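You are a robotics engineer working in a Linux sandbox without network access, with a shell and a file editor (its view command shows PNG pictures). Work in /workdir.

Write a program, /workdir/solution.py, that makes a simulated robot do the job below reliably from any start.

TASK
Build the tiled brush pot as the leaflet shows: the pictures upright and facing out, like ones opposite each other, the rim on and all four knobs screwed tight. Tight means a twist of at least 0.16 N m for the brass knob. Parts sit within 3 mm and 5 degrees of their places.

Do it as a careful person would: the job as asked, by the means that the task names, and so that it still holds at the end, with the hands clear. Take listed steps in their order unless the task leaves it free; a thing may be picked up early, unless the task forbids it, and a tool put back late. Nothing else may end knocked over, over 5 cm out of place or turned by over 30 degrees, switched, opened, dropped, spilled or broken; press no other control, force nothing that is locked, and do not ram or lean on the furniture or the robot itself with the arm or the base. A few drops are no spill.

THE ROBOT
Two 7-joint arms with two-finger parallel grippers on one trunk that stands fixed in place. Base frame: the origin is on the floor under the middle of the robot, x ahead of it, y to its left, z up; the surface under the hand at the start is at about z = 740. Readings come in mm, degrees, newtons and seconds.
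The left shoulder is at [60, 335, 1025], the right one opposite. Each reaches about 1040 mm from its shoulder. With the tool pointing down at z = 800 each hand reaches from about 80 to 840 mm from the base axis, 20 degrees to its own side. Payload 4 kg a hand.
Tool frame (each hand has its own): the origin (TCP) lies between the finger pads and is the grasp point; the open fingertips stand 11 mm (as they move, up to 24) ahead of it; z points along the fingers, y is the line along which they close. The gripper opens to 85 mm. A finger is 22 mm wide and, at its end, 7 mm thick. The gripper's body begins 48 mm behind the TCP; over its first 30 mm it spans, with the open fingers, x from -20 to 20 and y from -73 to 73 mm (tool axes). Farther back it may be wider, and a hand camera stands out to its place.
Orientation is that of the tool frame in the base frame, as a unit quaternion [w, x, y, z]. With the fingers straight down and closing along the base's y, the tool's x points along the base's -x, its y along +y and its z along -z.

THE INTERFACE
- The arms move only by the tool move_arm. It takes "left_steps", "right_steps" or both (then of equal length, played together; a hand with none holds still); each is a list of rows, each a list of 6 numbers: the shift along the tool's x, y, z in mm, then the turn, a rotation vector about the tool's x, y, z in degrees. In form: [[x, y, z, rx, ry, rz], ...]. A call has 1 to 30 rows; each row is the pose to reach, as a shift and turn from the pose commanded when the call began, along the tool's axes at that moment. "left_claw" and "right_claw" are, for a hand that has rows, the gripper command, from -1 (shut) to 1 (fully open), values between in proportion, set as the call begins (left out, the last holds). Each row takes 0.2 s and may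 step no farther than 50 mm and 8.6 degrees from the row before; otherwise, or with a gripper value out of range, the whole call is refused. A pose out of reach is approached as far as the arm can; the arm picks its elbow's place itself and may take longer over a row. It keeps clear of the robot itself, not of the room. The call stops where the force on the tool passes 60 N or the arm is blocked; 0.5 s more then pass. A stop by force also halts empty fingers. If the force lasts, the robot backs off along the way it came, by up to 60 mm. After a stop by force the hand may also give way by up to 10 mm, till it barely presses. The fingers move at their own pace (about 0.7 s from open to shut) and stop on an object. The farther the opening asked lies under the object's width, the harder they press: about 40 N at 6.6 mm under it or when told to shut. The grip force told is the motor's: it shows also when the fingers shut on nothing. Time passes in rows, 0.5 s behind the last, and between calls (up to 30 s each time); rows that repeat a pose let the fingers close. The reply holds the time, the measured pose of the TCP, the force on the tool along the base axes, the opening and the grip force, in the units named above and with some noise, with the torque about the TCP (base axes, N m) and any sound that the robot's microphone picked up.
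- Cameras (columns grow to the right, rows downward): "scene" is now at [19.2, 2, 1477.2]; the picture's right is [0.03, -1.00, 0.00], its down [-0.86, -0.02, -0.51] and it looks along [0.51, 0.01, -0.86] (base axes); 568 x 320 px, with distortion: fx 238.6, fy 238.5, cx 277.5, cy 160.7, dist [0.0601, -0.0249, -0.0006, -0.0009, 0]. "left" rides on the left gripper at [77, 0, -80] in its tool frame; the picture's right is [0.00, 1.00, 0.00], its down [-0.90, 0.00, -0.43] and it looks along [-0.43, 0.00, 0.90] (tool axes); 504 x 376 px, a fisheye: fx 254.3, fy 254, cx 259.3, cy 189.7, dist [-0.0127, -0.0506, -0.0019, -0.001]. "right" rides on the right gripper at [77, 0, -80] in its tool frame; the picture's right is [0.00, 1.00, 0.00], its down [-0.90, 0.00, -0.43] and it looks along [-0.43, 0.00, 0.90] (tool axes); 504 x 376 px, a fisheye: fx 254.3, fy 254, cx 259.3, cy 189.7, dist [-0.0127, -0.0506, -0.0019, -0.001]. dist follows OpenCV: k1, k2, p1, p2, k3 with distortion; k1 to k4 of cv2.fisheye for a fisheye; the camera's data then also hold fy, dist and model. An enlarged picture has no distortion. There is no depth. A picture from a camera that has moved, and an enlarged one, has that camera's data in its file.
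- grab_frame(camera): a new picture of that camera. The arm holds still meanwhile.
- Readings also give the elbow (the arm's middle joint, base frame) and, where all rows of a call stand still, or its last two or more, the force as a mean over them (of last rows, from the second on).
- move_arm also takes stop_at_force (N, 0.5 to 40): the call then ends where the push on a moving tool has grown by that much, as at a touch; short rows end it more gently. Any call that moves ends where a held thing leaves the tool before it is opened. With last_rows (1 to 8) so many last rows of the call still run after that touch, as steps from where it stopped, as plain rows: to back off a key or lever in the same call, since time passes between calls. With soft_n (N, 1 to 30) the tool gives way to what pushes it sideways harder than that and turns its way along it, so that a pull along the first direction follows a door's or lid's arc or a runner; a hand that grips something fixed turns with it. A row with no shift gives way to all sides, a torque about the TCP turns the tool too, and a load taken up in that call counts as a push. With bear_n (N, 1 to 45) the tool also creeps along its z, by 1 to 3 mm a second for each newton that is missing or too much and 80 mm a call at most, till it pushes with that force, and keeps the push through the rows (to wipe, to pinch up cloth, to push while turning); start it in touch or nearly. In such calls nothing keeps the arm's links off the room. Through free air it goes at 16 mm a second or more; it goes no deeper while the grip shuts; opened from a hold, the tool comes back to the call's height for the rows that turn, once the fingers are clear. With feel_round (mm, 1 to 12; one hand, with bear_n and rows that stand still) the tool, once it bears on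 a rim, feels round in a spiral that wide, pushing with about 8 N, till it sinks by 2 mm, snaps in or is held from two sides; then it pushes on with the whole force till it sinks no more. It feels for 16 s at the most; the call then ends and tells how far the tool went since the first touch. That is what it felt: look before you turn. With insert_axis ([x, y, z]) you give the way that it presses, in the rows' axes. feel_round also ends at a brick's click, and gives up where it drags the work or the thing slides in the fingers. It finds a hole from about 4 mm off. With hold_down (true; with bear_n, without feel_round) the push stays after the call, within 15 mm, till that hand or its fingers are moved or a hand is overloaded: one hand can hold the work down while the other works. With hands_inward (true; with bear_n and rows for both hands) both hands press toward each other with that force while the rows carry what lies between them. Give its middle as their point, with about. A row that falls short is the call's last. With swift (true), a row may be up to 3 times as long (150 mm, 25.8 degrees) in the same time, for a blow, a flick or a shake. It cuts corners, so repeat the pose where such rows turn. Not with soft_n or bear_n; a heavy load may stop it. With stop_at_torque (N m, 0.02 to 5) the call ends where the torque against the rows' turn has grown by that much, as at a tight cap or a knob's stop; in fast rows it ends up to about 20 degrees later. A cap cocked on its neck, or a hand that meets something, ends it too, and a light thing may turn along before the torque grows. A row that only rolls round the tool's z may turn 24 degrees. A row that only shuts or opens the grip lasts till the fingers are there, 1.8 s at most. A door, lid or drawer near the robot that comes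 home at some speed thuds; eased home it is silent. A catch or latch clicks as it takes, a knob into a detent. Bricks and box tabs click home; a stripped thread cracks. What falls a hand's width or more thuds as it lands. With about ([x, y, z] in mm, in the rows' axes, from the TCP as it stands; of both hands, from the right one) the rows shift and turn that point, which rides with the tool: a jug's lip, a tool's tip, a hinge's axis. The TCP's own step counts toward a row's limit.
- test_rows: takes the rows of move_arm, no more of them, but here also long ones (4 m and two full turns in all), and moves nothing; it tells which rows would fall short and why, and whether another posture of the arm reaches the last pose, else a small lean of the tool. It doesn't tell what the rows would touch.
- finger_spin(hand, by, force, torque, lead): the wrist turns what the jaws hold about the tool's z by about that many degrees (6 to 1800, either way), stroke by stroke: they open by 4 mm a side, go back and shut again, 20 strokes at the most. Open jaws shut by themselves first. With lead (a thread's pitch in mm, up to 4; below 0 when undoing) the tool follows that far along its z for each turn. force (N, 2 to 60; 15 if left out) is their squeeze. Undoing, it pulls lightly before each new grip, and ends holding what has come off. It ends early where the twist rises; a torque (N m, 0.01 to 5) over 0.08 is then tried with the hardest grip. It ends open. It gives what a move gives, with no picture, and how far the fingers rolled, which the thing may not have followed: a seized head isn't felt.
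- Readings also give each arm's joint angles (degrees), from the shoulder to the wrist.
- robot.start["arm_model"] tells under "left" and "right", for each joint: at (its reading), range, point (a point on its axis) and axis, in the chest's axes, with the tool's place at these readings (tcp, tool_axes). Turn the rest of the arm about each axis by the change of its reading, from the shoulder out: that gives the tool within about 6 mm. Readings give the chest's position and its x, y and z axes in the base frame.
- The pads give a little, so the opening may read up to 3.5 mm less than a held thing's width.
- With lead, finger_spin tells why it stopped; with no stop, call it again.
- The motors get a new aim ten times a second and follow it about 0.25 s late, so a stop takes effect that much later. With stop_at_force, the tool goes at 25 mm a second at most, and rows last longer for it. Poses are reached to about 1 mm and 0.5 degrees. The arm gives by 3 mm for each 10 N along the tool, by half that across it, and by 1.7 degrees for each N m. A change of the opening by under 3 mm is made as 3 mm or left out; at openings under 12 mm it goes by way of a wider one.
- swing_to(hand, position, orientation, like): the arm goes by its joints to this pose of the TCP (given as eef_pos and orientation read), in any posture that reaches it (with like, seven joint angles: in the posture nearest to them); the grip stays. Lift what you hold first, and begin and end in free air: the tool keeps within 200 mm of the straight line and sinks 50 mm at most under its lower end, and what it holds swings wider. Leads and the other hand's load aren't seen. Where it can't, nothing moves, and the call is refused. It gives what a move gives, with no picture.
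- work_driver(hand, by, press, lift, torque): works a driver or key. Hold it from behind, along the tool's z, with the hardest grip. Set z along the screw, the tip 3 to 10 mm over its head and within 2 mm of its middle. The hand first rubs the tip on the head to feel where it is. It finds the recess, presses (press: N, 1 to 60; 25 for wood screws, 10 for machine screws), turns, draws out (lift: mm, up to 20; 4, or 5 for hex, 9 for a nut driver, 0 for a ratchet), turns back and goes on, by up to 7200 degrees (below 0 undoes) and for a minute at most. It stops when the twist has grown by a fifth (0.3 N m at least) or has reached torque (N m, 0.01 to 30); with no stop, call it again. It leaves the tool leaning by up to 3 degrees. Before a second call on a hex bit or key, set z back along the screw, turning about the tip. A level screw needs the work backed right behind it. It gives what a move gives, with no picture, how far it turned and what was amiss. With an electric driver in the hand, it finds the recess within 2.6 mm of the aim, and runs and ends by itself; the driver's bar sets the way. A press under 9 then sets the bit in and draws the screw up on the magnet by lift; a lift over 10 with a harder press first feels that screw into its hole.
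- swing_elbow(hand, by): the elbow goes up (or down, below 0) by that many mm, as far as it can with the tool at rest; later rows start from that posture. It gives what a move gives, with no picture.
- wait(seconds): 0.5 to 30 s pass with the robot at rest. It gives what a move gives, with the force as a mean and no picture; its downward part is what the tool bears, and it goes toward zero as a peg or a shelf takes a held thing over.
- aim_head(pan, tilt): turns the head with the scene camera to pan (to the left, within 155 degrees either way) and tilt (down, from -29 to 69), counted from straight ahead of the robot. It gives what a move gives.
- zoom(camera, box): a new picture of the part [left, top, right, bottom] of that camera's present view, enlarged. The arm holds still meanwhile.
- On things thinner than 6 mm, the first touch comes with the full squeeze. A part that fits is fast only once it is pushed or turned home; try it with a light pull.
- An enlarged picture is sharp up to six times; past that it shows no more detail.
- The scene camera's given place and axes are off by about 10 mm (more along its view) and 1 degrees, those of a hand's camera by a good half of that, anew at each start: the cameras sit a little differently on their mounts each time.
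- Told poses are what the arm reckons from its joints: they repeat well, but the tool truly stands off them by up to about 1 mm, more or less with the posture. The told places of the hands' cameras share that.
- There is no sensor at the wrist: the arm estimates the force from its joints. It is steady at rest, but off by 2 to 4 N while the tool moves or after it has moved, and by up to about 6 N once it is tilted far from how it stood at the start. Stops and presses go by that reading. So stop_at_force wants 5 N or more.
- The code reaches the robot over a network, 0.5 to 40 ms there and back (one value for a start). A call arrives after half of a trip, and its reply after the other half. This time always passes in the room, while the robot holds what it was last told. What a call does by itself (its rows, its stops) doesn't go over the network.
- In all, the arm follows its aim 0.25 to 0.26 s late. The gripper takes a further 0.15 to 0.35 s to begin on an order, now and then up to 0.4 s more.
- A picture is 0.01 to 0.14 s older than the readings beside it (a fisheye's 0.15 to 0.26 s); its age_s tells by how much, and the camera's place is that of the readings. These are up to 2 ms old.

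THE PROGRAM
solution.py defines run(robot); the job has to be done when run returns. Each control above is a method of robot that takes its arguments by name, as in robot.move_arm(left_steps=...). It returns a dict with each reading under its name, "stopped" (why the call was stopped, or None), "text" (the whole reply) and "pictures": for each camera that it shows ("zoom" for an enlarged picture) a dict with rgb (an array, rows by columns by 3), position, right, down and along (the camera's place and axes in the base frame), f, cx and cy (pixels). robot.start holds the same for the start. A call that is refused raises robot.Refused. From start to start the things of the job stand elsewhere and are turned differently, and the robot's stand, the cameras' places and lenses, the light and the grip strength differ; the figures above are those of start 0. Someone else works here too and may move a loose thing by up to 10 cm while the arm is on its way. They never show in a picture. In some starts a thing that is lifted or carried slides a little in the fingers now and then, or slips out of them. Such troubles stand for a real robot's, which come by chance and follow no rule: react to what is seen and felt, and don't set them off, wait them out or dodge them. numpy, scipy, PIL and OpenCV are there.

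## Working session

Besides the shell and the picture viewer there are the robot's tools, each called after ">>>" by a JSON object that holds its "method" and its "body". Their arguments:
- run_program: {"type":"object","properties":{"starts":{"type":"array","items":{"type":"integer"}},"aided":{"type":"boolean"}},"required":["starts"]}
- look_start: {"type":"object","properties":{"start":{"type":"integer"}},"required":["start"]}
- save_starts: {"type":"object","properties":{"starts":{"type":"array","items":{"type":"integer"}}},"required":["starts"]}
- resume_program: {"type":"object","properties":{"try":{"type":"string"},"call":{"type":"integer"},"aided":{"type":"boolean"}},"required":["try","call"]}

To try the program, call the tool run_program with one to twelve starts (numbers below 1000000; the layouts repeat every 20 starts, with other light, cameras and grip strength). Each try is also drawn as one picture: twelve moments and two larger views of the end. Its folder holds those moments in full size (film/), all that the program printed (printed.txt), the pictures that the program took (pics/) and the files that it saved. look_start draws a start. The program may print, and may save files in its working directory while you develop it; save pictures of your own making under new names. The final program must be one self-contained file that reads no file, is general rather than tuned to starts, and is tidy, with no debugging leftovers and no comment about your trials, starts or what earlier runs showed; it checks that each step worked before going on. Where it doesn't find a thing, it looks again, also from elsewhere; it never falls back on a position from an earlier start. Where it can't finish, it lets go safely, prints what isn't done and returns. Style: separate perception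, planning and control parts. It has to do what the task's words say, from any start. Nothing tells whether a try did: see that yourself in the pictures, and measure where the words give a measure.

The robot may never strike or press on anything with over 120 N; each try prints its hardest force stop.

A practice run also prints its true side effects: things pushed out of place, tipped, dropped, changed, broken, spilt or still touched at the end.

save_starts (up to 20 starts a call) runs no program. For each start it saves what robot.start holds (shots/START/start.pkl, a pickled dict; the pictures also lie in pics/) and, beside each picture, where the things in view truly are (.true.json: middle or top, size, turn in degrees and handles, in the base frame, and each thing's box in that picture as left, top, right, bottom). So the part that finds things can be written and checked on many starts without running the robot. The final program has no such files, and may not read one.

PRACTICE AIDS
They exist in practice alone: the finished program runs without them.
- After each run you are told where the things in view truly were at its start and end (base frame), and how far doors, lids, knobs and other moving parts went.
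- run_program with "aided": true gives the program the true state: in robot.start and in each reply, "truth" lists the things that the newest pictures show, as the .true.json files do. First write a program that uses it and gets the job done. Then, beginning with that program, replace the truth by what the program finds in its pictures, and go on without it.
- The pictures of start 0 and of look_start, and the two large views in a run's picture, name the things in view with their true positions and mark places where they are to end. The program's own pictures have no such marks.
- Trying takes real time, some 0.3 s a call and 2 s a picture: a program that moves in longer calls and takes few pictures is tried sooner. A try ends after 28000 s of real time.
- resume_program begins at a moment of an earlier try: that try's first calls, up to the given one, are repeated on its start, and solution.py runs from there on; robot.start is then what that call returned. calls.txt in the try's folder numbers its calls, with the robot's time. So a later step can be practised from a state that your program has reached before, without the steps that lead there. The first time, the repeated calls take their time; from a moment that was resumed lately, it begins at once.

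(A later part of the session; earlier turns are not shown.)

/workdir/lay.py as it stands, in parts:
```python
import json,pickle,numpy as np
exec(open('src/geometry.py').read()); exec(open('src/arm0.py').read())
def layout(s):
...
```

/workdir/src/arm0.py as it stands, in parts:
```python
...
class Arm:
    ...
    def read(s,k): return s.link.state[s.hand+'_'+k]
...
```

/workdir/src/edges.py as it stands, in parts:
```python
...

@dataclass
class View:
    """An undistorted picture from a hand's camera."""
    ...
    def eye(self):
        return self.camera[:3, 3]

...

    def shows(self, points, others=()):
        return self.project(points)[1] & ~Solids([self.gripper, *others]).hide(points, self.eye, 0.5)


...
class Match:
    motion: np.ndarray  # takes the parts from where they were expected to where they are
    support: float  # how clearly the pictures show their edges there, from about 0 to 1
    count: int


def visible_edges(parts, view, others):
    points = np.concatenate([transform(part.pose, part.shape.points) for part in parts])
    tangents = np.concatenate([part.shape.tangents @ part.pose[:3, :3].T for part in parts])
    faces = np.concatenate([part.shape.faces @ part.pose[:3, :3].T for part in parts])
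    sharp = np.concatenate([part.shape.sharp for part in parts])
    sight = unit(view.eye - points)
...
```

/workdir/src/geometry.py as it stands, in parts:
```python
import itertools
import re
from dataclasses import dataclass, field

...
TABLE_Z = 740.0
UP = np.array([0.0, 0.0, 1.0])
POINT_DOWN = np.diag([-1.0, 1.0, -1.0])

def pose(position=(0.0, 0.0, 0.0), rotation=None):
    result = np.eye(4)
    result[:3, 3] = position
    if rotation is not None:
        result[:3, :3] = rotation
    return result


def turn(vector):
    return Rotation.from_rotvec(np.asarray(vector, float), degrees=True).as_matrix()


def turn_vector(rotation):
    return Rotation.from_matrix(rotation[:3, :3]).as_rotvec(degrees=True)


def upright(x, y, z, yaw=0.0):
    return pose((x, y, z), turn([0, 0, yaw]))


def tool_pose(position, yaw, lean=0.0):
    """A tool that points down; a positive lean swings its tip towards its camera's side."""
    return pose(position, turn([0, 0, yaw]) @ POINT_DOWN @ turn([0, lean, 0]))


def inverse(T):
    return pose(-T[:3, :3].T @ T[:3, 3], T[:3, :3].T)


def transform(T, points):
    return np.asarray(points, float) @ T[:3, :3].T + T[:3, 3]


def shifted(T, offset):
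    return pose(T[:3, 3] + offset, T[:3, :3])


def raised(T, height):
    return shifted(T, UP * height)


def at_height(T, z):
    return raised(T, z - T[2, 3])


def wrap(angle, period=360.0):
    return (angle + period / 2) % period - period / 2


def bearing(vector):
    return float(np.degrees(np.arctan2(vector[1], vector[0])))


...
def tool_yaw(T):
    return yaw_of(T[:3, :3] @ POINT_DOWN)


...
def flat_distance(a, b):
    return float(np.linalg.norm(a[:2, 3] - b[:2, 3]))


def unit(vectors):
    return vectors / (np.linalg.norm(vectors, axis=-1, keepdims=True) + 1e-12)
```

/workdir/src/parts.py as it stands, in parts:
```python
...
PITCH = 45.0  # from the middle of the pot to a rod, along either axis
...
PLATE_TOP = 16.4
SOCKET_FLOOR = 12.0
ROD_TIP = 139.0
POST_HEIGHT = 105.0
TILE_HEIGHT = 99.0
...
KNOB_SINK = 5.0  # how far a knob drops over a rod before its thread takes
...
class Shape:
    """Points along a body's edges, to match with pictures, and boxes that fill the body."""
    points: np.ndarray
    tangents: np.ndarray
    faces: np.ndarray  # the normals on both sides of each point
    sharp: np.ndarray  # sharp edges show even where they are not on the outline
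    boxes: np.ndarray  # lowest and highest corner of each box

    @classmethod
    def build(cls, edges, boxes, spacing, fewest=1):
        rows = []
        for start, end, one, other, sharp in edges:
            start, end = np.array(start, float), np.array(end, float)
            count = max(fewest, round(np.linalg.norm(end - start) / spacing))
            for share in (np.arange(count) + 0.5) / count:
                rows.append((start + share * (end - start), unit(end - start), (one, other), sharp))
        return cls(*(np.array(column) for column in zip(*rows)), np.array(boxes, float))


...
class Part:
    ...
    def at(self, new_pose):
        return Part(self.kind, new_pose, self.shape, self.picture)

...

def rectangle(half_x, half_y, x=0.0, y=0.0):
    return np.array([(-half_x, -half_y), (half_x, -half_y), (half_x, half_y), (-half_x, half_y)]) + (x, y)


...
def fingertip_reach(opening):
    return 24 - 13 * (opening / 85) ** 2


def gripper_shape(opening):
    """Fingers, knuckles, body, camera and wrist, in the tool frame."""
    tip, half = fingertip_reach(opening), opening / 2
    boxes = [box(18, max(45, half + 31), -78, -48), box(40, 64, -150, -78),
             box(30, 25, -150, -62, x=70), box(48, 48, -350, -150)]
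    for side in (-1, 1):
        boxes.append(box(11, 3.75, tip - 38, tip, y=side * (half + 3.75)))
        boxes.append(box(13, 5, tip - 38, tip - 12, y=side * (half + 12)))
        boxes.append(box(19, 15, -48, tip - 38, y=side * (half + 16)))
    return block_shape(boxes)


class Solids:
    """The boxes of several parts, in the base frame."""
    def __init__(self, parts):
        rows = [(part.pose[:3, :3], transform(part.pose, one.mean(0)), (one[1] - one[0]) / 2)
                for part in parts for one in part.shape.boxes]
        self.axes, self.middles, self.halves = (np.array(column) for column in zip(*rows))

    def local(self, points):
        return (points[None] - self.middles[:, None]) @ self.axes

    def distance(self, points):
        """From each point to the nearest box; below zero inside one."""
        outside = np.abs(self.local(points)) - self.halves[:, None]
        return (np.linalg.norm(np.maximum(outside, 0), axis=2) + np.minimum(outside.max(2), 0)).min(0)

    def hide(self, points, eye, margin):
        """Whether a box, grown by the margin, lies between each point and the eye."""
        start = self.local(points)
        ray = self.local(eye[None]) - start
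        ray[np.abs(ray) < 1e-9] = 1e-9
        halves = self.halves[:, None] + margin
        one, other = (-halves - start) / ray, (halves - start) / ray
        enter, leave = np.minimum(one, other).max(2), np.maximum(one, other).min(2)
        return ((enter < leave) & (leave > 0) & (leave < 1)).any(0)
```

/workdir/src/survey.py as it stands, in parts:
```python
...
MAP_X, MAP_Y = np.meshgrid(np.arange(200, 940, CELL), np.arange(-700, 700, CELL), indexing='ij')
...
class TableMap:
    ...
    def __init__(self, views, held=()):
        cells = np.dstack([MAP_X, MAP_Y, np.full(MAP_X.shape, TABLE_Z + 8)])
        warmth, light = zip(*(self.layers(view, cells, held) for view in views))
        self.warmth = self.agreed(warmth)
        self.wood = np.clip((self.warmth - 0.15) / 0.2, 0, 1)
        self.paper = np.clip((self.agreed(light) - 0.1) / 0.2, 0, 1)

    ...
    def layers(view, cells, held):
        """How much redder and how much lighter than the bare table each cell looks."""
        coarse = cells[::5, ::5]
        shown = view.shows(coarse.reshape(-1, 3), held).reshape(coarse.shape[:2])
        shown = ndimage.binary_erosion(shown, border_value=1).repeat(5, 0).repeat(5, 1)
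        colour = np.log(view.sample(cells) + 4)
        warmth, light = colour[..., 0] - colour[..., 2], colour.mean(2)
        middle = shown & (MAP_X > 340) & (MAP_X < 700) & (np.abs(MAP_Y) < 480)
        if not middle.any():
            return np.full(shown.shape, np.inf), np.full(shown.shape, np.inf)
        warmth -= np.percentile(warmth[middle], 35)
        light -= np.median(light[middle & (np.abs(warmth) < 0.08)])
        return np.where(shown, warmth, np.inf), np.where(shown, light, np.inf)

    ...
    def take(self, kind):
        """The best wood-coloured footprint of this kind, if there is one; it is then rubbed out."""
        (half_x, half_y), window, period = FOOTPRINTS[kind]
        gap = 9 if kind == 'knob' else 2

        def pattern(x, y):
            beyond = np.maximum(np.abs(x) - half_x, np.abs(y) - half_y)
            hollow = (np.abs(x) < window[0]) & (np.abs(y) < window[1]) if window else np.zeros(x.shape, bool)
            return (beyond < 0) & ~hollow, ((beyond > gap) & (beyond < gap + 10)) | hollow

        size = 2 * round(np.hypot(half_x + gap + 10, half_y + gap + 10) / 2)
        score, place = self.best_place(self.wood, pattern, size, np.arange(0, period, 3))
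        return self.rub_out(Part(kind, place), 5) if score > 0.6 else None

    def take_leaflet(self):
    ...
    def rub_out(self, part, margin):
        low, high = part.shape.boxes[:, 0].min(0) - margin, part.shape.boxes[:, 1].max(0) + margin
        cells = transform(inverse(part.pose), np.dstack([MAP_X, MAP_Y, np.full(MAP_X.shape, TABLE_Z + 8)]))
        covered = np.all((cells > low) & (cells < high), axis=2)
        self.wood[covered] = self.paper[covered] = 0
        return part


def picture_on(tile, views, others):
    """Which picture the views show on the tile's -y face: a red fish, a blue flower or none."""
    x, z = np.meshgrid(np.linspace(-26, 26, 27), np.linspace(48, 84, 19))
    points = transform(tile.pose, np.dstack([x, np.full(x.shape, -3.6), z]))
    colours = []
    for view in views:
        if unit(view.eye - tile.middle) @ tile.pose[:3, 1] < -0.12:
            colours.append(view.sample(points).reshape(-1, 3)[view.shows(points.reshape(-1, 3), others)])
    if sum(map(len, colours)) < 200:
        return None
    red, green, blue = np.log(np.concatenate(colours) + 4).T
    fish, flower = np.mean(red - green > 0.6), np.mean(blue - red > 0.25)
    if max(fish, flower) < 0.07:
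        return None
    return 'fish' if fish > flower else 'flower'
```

View /workdir/v/d.png

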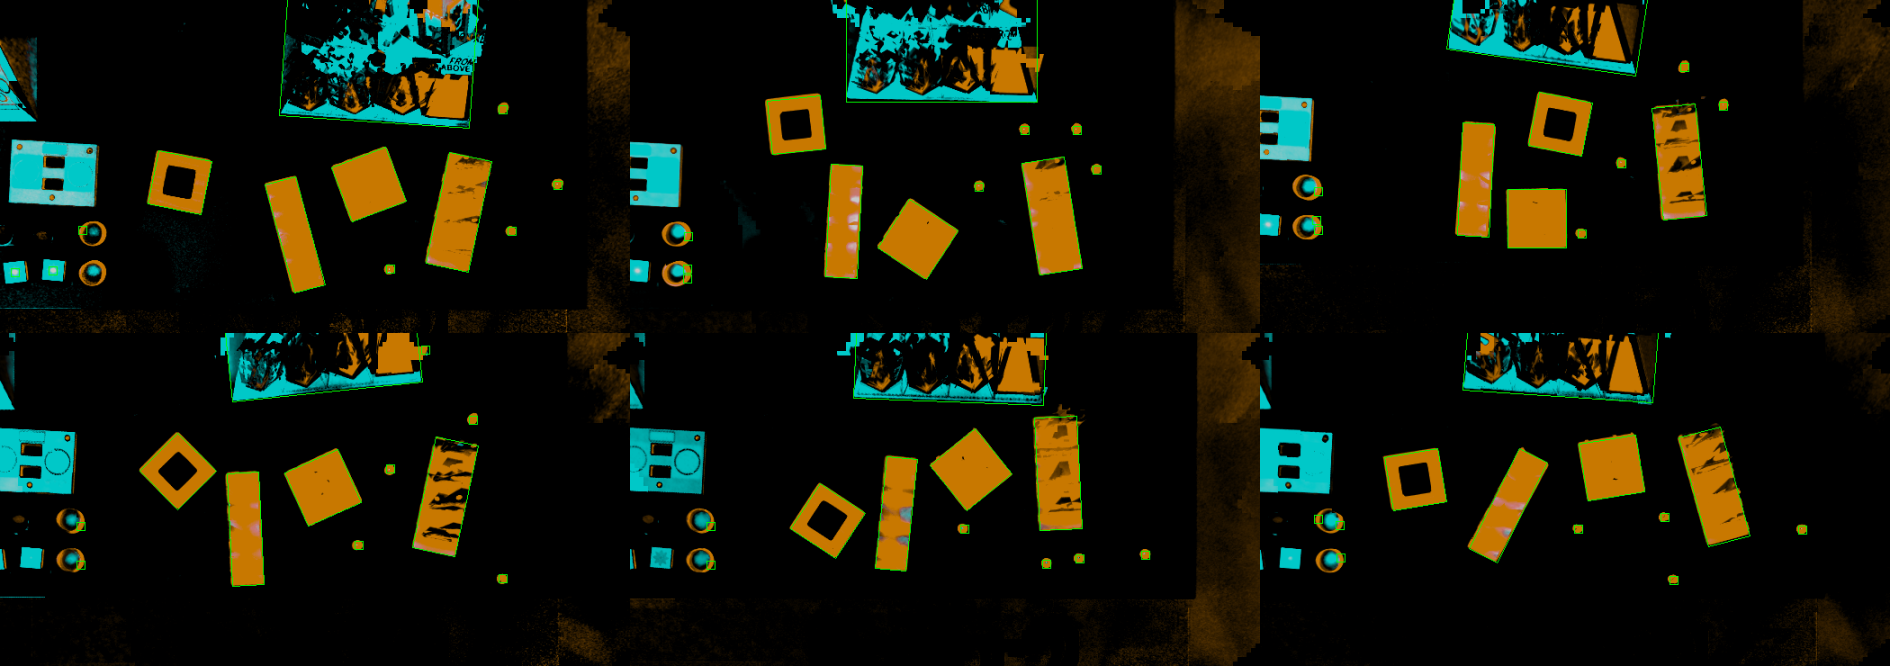

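```bash
cd /workdir; python - <<'E'
s=open('src/parts.py').read()
s=s.replace('''        self.axes, self.middles, self.halves = (np.array(column) for column in zip(*rows))

    def local(self, points):
        return (points[None] - self.middles[:, None]) @ self.axes

    def distance(self, points):
        """From each point to the nearest box; below zero inside one."""
        outside = np.abs(self.local(points)) - self.halves[:, None]
        return (np.linalg.norm(np.maximum(outside, 0), axis=2) + np.minimum(outside.max(2), 0)).min(0)
''','''        rows.append((np.eye(3), UP * (TABLE_Z - 52), (2000, 2000, 50)))
        self.axes, self.middles, self.halves = (np.array(column) for column in zip(*rows))
        self.extents = np.einsum('nij,nj->ni', np.abs(self.axes), self.halves)

    def near(self, points, distance):
        low, high = points.min(0) - distance, points.max(0) + distance
        return np.all((self.middles - self.extents < high) & (self.middles + self.extents > low), axis=1)

    def clearance(self, points, enough=25.0):
        """From the points to the nearest box, not counting the table; below zero inside one."""
        near = self.near(points, enough)
        near[-1] = False
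        if not near.any():
            return enough
        points = points[points[:, 2] < (self.middles + self.extents)[near, 2].max() + enough]
        outside = np.abs((points - self.middles[near, None]) @ self.axes[near]) - self.halves[near, None]
        distances = np.linalg.norm(np.maximum(outside, 0), axis=2) + np.minimum(outside.max(2), 0)
        return min(enough, float(distances.min()))
''')
s=s.replace('''        start = self.local(points)
        ray = self.local(eye[None]) - start
        ray[np.abs(ray) < 1e-9] = 1e-9
        halves = self.halves[:, None] + margin
''','''        near = self.near(np.r_[points, [eye]], 1.0)
        start = (points - self.middles[near, None]) @ self.axes[near]
        ray = (eye - points) @ self.axes[near]
        ray[np.abs(ray) < 1e-9] = 1e-9
        halves = self.halves[near, None] + margin
''')
s=s.replace('''        rows.append((np.eye(3), UP * (TABLE_Z - 52), (2000, 2000, 50)))
        self.axes, self.middles, self.halves = (np.array(column) for column in zip(*rows))
''','''        self.axes = np.reshape([row[0] for row in rows], (-1, 3, 3))
        self.middles, self.halves = (np.reshape([row[k] for row in rows], (-1, 3)) for k in (1, 2))
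''').replace("        near[-1] = False\n","").replace(", not counting the table; below","; below")
s=s.replace('''def rectangle(half_x''','''def skin(boxes):
    """Points spread over the faces of boxes, more closely on small ones."""
    points = []
    for low, high in boxes:
        spacing = np.clip(np.min(high - low) / 2, 6, 24)
        lines = [np.linspace(a, b, int(np.ceil((b - a) / spacing)) + 1) for a, b in zip(low, high)]
        grid = np.array(list(itertools.product(*lines)))
        points.append(grid[np.any((grid == low) | (grid == high), axis=1)])
    return np.concatenate(points)


def rectangle(half_x''')
s=s.replace('''def gripper_shape(opening):''','''@functools.lru_cache(maxsize=None)
def gripper_shape(opening):''')
s=s.replace('''    @classmethod
    def build(''','''    @functools.cached_property
    def skin(self):
        return skin(self.boxes)

    @classmethod
    def build(''')
open('src/parts.py','w').write(s)
s=open('src/geometry.py').read()
s=s.replace("import itertools\nimport re\nfrom dataclasses import dataclass, field","import functools\nimport itertools\nfrom dataclasses import dataclass")
s=s.replace('''def pose(position=(0.0, 0.0, 0.0), rotation=None):
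    result = np.eye(4)
    result[:3, 3] = position
    if rotation is not None:
        result[:3, :3] = rotation
    return result


def turn(vector):
    return Rotation.from_rotvec(np.asarray(vector, float), degrees=True).as_matrix()
''','''def pose(position=(0.0, 0.0, 0.0), rotation=None):
    result = np.eye(4)
    result[:3, 3] = position
    if rotation is not None:
        result[:3, :3] = rotation
    return result


def turn(vector):
    return cv2.Rodrigues(np.radians(np.asarray(vector, float)))[0]
''')
open('src/geometry.py','w').write(s)
s=open('src/edges.py').read()
s=s.replace('''@dataclass
class Edges:''','''class Lens:
    """A hand's fisheye camera: where it sits on the tool and what it can see."""

    def __init__(self, picture, tool):
        self.mount = inverse(tool) @ self.told_pose(picture)
        self.error = np.eye(4)
        self.focal, self.centre = picture['f'], np.array([picture['cx'], picture['cy']])
        self.distortion = np.array(picture['dist'])
        self.size = np.array(picture['rgb'].shape[1::-1])

    @staticmethod
    def told_pose(picture):
        axes = np.column_stack([picture[name] for name in ('right', 'down', 'along')])
        return pose(picture['position'], Rotation.from_matrix(axes).as_matrix())

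    def pixels(self, tool, points):
        local = transform(inverse(tool @ self.mount @ self.error), points)
        radius = np.linalg.norm(local[:, :2], axis=1, keepdims=True)
        angle = np.minimum(np.arctan2(radius, local[:, 2:]), 1.2)
        angle = angle * (1 + angle ** (2 * np.arange(1, 5)) @ self.distortion[:4, None])
        return self.centre + self.focal * angle * unit(local[:, :2])

    def sees(self, tool, points, others):
        pixels = self.pixels(tool, points)
        inside = np.all((pixels > 5) & (pixels < self.size - 5) & (np.abs(pixels - self.centre) < 190), axis=1)
        return inside & ~Solids(others).hide(points, (tool @ self.mount @ self.error)[:3, 3], 0.5)

    def box_around(self, tool, points, margin):
        """The piece of the picture that holds the points, with a margin in millimetres."""
        around = (points[:, None] + margin * np.r_[np.eye(3), -np.eye(3)]).reshape(-1, 3)
        pixels = np.clip(self.pixels(tool, around), np.maximum(self.centre - 190, 0), np.minimum(self.centre + 190, self.size))
        half = min(max(42, np.ptp(pixels, axis=0).max() / 2), self.size.min() / 2)
        middle = np.clip((pixels.min(0) + pixels.max(0)) / 2, half, self.size - half)
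        return [int(value) for value in np.r_[middle - half, middle + half]]

    def view(self, picture, gripper):
        return View(picture['rgb'].astype(np.float32), self.told_pose(picture) @ self.error, picture['f'],
                    np.array([picture['cx'], picture['cy']]), gripper)


@dataclass
class Edges:''')
s=s.replace('''    count: int


def visible''','''    count: int

    @property
    def found(self):
        return self.support > 0.25


def visible''')
open('src/edges.py','w').write(s)
s=open('src/survey.py').read()
s=s.replace("held=()","others=()").replace("cells, held","cells, others").replace("-1, 3), held)","-1, 3), others)")
s=s.replace("""        return self.rub_out(Part(kind, place), 5) if score > 0.6 else None
""","""        return self.rub_out(Part(kind, place), 5) if score > 0.55 else None

    def take_knobs(self, count):
        knobs = []
        for _ in range(count + 4):
            knob = self.take('knob')
            if knob is None or len(knobs) == count:
                break
            if self.warmth[np.hypot(MAP_X - knob.pose[0, 3], MAP_Y - knob.pose[1, 3]) < 8].mean() > 0.5:
                knobs.append(knob)
        return knobs
""")
open('src/survey.py','w').write(s)
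E
cat > src/planning.py <<'E'


# ======================================================================================
# Planning: reach, routes, viewpoints and grasps
# ======================================================================================

SIDES = {'left': 1.0, 'right': -1.0}
WRIST_BACK = 309.5  # from the TCP back to the wrist
UPPER_ARM, FOREARM = 420.8, 314.3
FULL_STRETCH = 726.0  # from shoulder to wrist, a little short of the straight arm
NEAREST_WRIST = 215.0


@dataclass
class Handling:
    """How a kind of part is gripped and put in; heights in millimetres."""
    width: float
    opening: float
    look_from: float  # over the grasp
    lift: float  # that frees it from its holder
    entry: float  # over its seat, where it first meets the pot
    free: float  # over its seat, where it is above the rods


HANDLING = {
    'post': Handling(24.0, 46, 52, 35, ROD_TIP - SOCKET_FLOOR, ROD_TIP - SOCKET_FLOOR),
    'tile': Handling(7.0, 30, 54, 40, SOCKET_FLOOR + POST_HEIGHT - PLATE_TOP, ROD_TIP - PLATE_TOP),
    'rim': Handling(25.0, 48, 70, 25, ROD_TIP - SOCKET_FLOOR - POST_HEIGHT, ROD_TIP - SOCKET_FLOOR - POST_HEIGHT),
    'knob': Handling(21.3, 38, 55, 20, KNOB_SINK, KNOB_SINK),
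}


def shoulder(hand):
    return np.array([60.0, SIDES[hand] * 335.0, 1025.0])


def wrist_offset(hand, tool):
    return tool[:3, 3] - WRIST_BACK * tool[:3, 2] - shoulder(hand)


def winding(hand, tool):
    """How far the last joint is turned from its one end, near 0, towards its other, near 340."""
    return (SIDES[hand] * (tool_yaw(tool) - bearing(wrist_offset(hand, tool))) + 10) % 360 - 10


def wound_yaw(hand, tool, wound):
    """The tool's yaw, counted on through full turns, at about that winding."""
    rough = bearing(wrist_offset(hand, tool)) + SIDES[hand] * wound
    return rough + wrap(tool_yaw(tool) - rough)


def strain(hand, tool):
    """How awkward a pose is for an arm: 0 is easy, infinite is out of reach."""
    offset = wrist_offset(hand, tool)
    stretch, level = np.linalg.norm(offset), np.linalg.norm(offset[:2])
    wound = winding(hand, tool)
    if stretch > FULL_STRETCH or level < NEAREST_WRIST or not 10 < wound < 335:
        return np.inf
    droop = np.arccos((FOREARM ** 2 + stretch ** 2 - UPPER_ARM ** 2) / (2 * FOREARM * stretch))
    slope = np.arctan2(offset[2], level) - droop
    bend = np.degrees(np.arccos(np.r_[np.cos(slope) * offset[:2] / level, np.sin(slope)] @ tool[:3, 2]))
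    if bend > 112:
        return np.inf
    excess = [(stretch - 670) / 25, (300 - level) / 50, (abs(wound - 175) - 120) / 25, (bend - 100) / 10, (25 - bend) / 15]
    return float(np.sum(np.maximum(excess, 0) ** 2))


def within_reach(hand, tool, stretch=FULL_STRETCH):
    """The pose, shifted level towards or away from the shoulder as far as is needed."""
    offset = wrist_offset(hand, tool)
    level = np.linalg.norm(offset[:2])
    wanted = np.clip(level, NEAREST_WRIST, np.sqrt(stretch ** 2 - offset[2] ** 2))
    return shifted(tool, np.r_[offset[:2] * (wanted / level - 1), 0])


def line(start, start_yaw, goal, goal_yaw):
    """Closely spaced poses after the start, up to the goal."""
    leans = [turn_vector(turn([0, 0, -yaw]) @ tool[:3, :3] @ POINT_DOWN)
             for tool, yaw in ((start, start_yaw), (goal, goal_yaw))]
    shift, swing = goal[:3, 3] - start[:3, 3], goal_yaw - start_yaw
    count = int(max(1, np.ceil(np.linalg.norm(shift) / 5), np.ceil(np.hypot(swing, np.linalg.norm(leans[1] - leans[0])))))
    return [pose(start[:3, 3] + share * shift,
                 turn([0, 0, start_yaw + share * swing]) @ turn(leans[0] + share * (leans[1] - leans[0])) @ POINT_DOWN)
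            for share in np.arange(1, count + 1) / count]


def room(tool, body, solids):
    """The gap between the things on the table and points that ride with the tool."""
    return solids.clearance(transform(tool, body))


def route(hand, start, start_yaw, goal, body, solids):
    """Stretches of poses that take the tool to the goal: straight if that is clear, else over the top."""
    goal_yaw = wound_yaw(hand, goal, winding(hand, goal))
    ends = [(transform(tool, body[::20])[:, :2], room(tool, body, solids)) for tool in (start, goal)]

    def is_clear(tool, margin):
        places = transform(tool, body[::20])[:, :2]
        needed = min(margin, *(gap - 1 + 0.2 * np.abs(places - end).max() for end, gap in ends))
        return room(tool, body, solids) >= needed and transform(tool, body)[:, 2].min() > TABLE_Z

    heights = np.arange(max(start[2, 3], goal[2, 3]), 1150, 15)
    for margin, height in itertools.product((20, 8), [None, *heights]):
        stops = [(start, start_yaw), (goal, goal_yaw)]
        if height is not None:
            stops[1:1] = [(at_height(tool, height), yaw) for tool, yaw in stops if height - tool[2, 3] > 1]
        stretches = [[within_reach(hand, tool, FULL_STRETCH + 3) for tool in line(*one, *other)]
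                     for one, other in zip(stops, stops[1:])]
        if all(is_clear(tool, margin) for stretch in stretches for tool in stretch[::3]):
            return stretches
    return None


def cheapest(options, further_cost):
    """The best of (cost, option) pairs, working out the further cost only where it may matter."""
    best_cost, best = np.inf, None
    for cost, option in sorted(options, key=lambda pair: pair[0]):
        if cost >= best_cost:
            break
        cost += further_cost(option)
        if cost < best_cost:
            best_cost, best = cost, option
    return best_cost, best


def aimed_poses(lens, eye, yaws, leans=(0, 15, 30)):
    """Tool poses that put the camera at the eye."""
    poses = [tool_pose((0, 0, 0), yaw, lean) for yaw in yaws for lean in leans]
    return [shifted(tool, eye - (tool @ lens.mount)[:3, 3]) for tool in poses]


def grasps(part):
    """(Cost, tool pose in the part's frame) for the ways to grip an upright part."""
    tip = fingertip_reach(HANDLING[part.kind].width)
    result = []
    for lean in (0, 15, 30, -15):
        low_corner = pose((5 * np.sign(lean), 0, -tip))
        height = 1.5 + 6 * abs(np.sin(np.radians(lean)))
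        if part.kind == 'post':
            tools = [tool_pose((0, 0, POST_HEIGHT - 11), yaw, lean) for yaw in range(0, 360, 90)]
        elif part.kind == 'tile':
            tools = [tool_pose((0, 0, TILE_HEIGHT - 7), yaw, lean) for yaw in (0, 180)]
        elif part.kind == 'rim':
            tools = [upright(0, 0, 0, side) @ tool_pose((0, 47.5, height), yaw, lean) @ low_corner
                     for side in range(0, 360, 90) for yaw in (0, 180)]
        else:
            tools = [tool_pose((0, 0, height), yaw, lean) @ low_corner for yaw in range(0, 360, 20)]
        result += [(abs(lean) / 10 + (lean < 0), tool) for tool in tools]
    return result


def seats(kind, place):
    """The poses, in the frame of the pot's base, in which a part fills one of the four places."""
    quarter = upright(0, 0, 0, 90 * place)
    if kind == 'post':
        return [quarter @ upright(-PITCH, -PITCH, SOCKET_FLOOR)]
    if kind == 'tile':
        return [quarter @ upright(0, -PITCH, PLATE_TOP)]
    if kind == 'rim':
        return [upright(0, 0, SOCKET_FLOOR + POST_HEIGHT, yaw) for yaw in range(0, 360, 90)]
    return [quarter @ upright(-PITCH, -PITCH, ROD_TIP - KNOB_SINK, yaw) for yaw in range(0, 360, 30)]


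@dataclass
class Transfer:
    hand: str
    part: Part
    grasp: np.ndarray
    place: int
    seat: np.ndarray


def crowding(tool, kind, height, solids):
    """How tight it is for the open gripper at a pose and on its way down there."""
    body = gripper_shape(HANDLING[kind].opening).skin
    gap = min(room(raised(tool, up), body, solids) for up in np.linspace(0, height, 4))
    return np.inf if gap < 4 else (max(0, 20 - gap) / 7) ** 2


def plan_transfer(parts, place, base, others, busy_hand):
    """The easiest way to bring one of the parts to a place in the pot, and its cost."""
    kind = parts[0].kind
    handling = HANDLING[kind]
    options = []
    for part, hand in itertools.product(parts, SIDES):
        for cost, grasp in grasps(part):
            pick = part.pose @ grasp
            cost += (hand != busy_hand) + strain(hand, raised(pick, handling.look_from)) + 0.2 * strain(hand, pick)
            for seat in seats(kind, place) if np.isfinite(cost) else ():
                put = base.pose @ seat @ grasp
                swing = abs(winding(hand, put) - winding(hand, pick)) / 300
                options.append((cost + swing + strain(hand, raised(put, handling.free + 8)) + 0.2 * strain(hand, put),
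                                Transfer(hand, part, grasp, place, seat)))
    solids = {part: Solids([other for other in others if other is not part]) for part in parts}
    at_pick = {}

    def further_cost(transfer):
        part, grasp = transfer.part, transfer.grasp
        key = (part, grasp.tobytes())
        if key not in at_pick:
            at_pick[key] = crowding(part.pose @ grasp, kind, handling.look_from, solids[part])
        if np.isinf(at_pick[key]):
            return np.inf
        return at_pick[key] + 0.3 * crowding(base.pose @ transfer.seat @ grasp, kind, handling.free, solids[part])

    return cheapest(options, further_cost)


def screwing_poses(hand, knob):
    """The tool's poses at the start and end of a long tightening stroke on a knob that sits on a rod."""
    tool = knob.pose @ tool_pose((0, 0, 2.5 + fingertip_reach(HANDLING['knob'].width)), 0)
    middle = bearing(wrist_offset(hand, tool)) + SIDES[hand] * 172
    return [tool_pose(tool[:3, 3], middle + side * STROKE / 2) for side in (1, -1)]


STROKE = 264.0
E
cat > src/control.py <<'E'


# ======================================================================================
# Control: moving one arm, gripping and taking pictures
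# ======================================================================================

ROWS_PER_CALL = 30
ROW_TURN = 8.3


class Mishap(Exception):
    """A step did not go as planned; the table has to be looked at anew."""


class Link:
    """The robot and its newest readings."""

    def __init__(self, robot):
        self.robot = robot
        self.readings = robot.start

    def call(self, name, **arguments):
        try:
            reply = getattr(self.robot, name)(**arguments)
        except self.robot.Refused as refusal:
            raise Mishap(f'{name} was refused: {refusal}') from refusal
        if 'left_eef_pos' in reply:
            self.readings = reply
        return reply


class Arm:
    def __init__(self, link, hand):
        self.link, self.hand = link, hand
        self.lens = Lens(link.readings['pictures'][hand], self.pose)
        self.load = None  # the held part, posed in the tool frame

    def reading(self, name):
        return self.link.readings[f'{self.hand}_{name}']

    @property
    def pose(self):
        w, x, y, z = self.reading('orientation')
        return pose(self.reading('eef_pos'), Rotation.from_quat([x, y, z, w]).as_matrix())

    @property
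    def yaw(self):
        return wound_yaw(self.hand, self.pose, 180 - self.reading('joint angles')[6])

    @property
    def opening(self):
        return round(self.reading('grip_width'))

    def gripper(self, tool=None):
        return Part('gripper', self.pose if tool is None else tool, gripper_shape(self.opening))

    def carried(self, tool=None):
        """The held part in the base frame, as a list of one or none."""
        return [self.load.at((self.pose if tool is None else tool) @ self.load.pose)] if self.load else []

    @property
    def body(self):
        """Points on the gripper and its load, in the tool frame."""
        load = [transform(self.load.pose, self.load.shape.skin)] if self.load else []
        return np.concatenate([gripper_shape(self.opening).skin, *load])

    def send(self, poses, **options):
        """One call through the poses; tells why it was stopped, if it was."""
        steps = [inverse(self.pose) @ tool for tool in poses]
        rows = [[float(value) for value in np.r_[step[:3, 3], turn_vector(step)]] for step in steps]
        stopped = self.link.call('move_arm', **{f'{self.hand}_steps': rows}, **options)['stopped']
        if self.load and self.reading('grip_width') < HANDLING[self.load.kind].width - 4.5:
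            kind, self.load = self.load.kind, None
            raise Mishap(f'the {kind} slipped out of the fingers')
        return stopped

    def follow(self, path, step, still=0, **options):
        """Go along closely spaced poses, starting and ending gently."""
        rows, last = [], self.pose
        for tool, following in zip(path, path[1:]):
            move = inverse(last) @ following
            limit = 0.5 if not rows else 1.0
            if np.linalg.norm(move[:3, 3]) > step * limit or np.linalg.norm(turn_vector(move)) > ROW_TURN * limit:
                rows.append(tool)
                last = tool
        rows += [path[-1]] * (1 + still)
        size = int(np.ceil(len(rows) / np.ceil(len(rows) / ROWS_PER_CALL)))
        for first in range(0, len(rows), size):
            if first:
                rows[first - 1:first] = [self.pose]
                if np.linalg.norm(turn_vector(inverse(self.pose) @ rows[first])) > 8.5:
                    self.glide(rows[first])
            stopped = self.send(rows[first:first + size], **options)
            if stopped:
                return stopped
        return None

    def glide(self, goal, step=20.0, still=0, **options):
        """A straight move."""
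        path = line(self.pose, self.yaw, goal, self.yaw + wrap(tool_yaw(goal) - self.yaw))
        return self.follow(path, step, still, **options)

    def feel_to(self, goal, force):
        """A slow straight move that ends at a touch; tells whether there was one."""
        return self.glide(goal, step=10.0, stop_at_force=force) is not None

    def miss(self, goal):
        off = inverse(goal) @ self.pose
        return float(np.linalg.norm(off[:3, 3])), float(np.linalg.norm(turn_vector(off)))

    def travel(self, goal, solids, still=2):
        """A move through free air, round or over whatever is in the way."""
        stretches = route(self.hand, self.pose, self.yaw, goal, self.body, solids)
        if stretches is None:
            raise Mishap('there is no clear way for the arm')
        for stretch in stretches:
            sinks = self.pose[2, 3] - stretch[-1][2, 3] > 2 * flat_distance(self.pose, stretch[-1])
            stopped = self.follow(stretch, 25.0 if sinks else 45.0, still if stretch is stretches[-1] else 0)
            distance, angle = self.miss(stretch[-1])
            if stopped or distance > 8 or angle > 4:
                raise Mishap(f'the {self.hand} arm did not arrive: {stopped or "out of reach"}')

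    def home_in(self, goal, point):
        """Come down on a pose till a point that rides with the tool is right over its place."""
        for _ in range(4):
            self.glide(goal, step=10.0)
            if np.linalg.norm((transform(self.pose, point) - transform(goal, point))[:2]) < 0.5:
                return

    def set_opening(self, width):
        self.send([self.pose], **{f'{self.hand}_claw': float(np.clip(width / 42.5 - 1, -1, 1))})

    def release(self, width):
        self.load = None
        self.set_opening(width)

    def roll(self, goal, degrees, torque=None):
        """Turn about the tool's own axis, by up to a full turn, while drifting to the goal's place."""
        count = int(np.ceil(abs(degrees) / 12))
        path = line(self.pose, self.yaw, goal, self.yaw + degrees + wrap(tool_yaw(goal) - self.yaw - degrees))
        rows = [path[round(share * len(path)) - 1] for share in np.arange(1, count + 1) / count]
        return self.send(rows, **({'stop_at_torque': torque} if torque else {}))

    def spin(self, degrees, torque):
        """Let the wrist tighten what is between the fingers; tells whether it reached the torque."""
        reply = self.link.call('finger_spin', hand=self.hand, by=degrees, torque=torque, lead=1.0)
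        return 'torque' in (reply['stopped'] or '')

    @property
    def is_contorted(self):
        joints = self.reading('joint angles')
        return abs(joints[0]) > 105 or abs(joints[2]) > 125 or abs(joints[4]) > 120 or joints[5] < 0

    def swing(self, goal):
        """Go by the joints to a pose in free air, arriving with the elbow up."""
        x, y, z, w = Rotation.from_matrix(goal[:3, :3]).as_quat()
        like = [-bearing(wrist_offset(self.hand, goal)), 20, 0, 90, 0, 70, 180 - winding(self.hand, goal)]
        self.link.call('swing_to', hand=self.hand, position=goal[:3, 3].tolist(),
                       orientation=[float(value) for value in (w, x, y, z)], like=[float(value) for value in like])

    def snap(self, box):
        reply = self.link.call('zoom', camera=self.hand, box=box)
        return self.lens.view(reply['pictures']['zoom'], self.gripper())

    def look_at(self, parts, margin):
        """An enlarged picture of what the gripper leaves in sight of the parts."""
        points = np.concatenate([transform(part.pose, part.shape.points) for part in parts])
        seen = self.lens.sees(self.pose, points, [self.gripper()])
        return self.snap(self.lens.box_around(self.pose, points[seen] if seen.any() else points, margin))
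E
```

```text
(no output)
```

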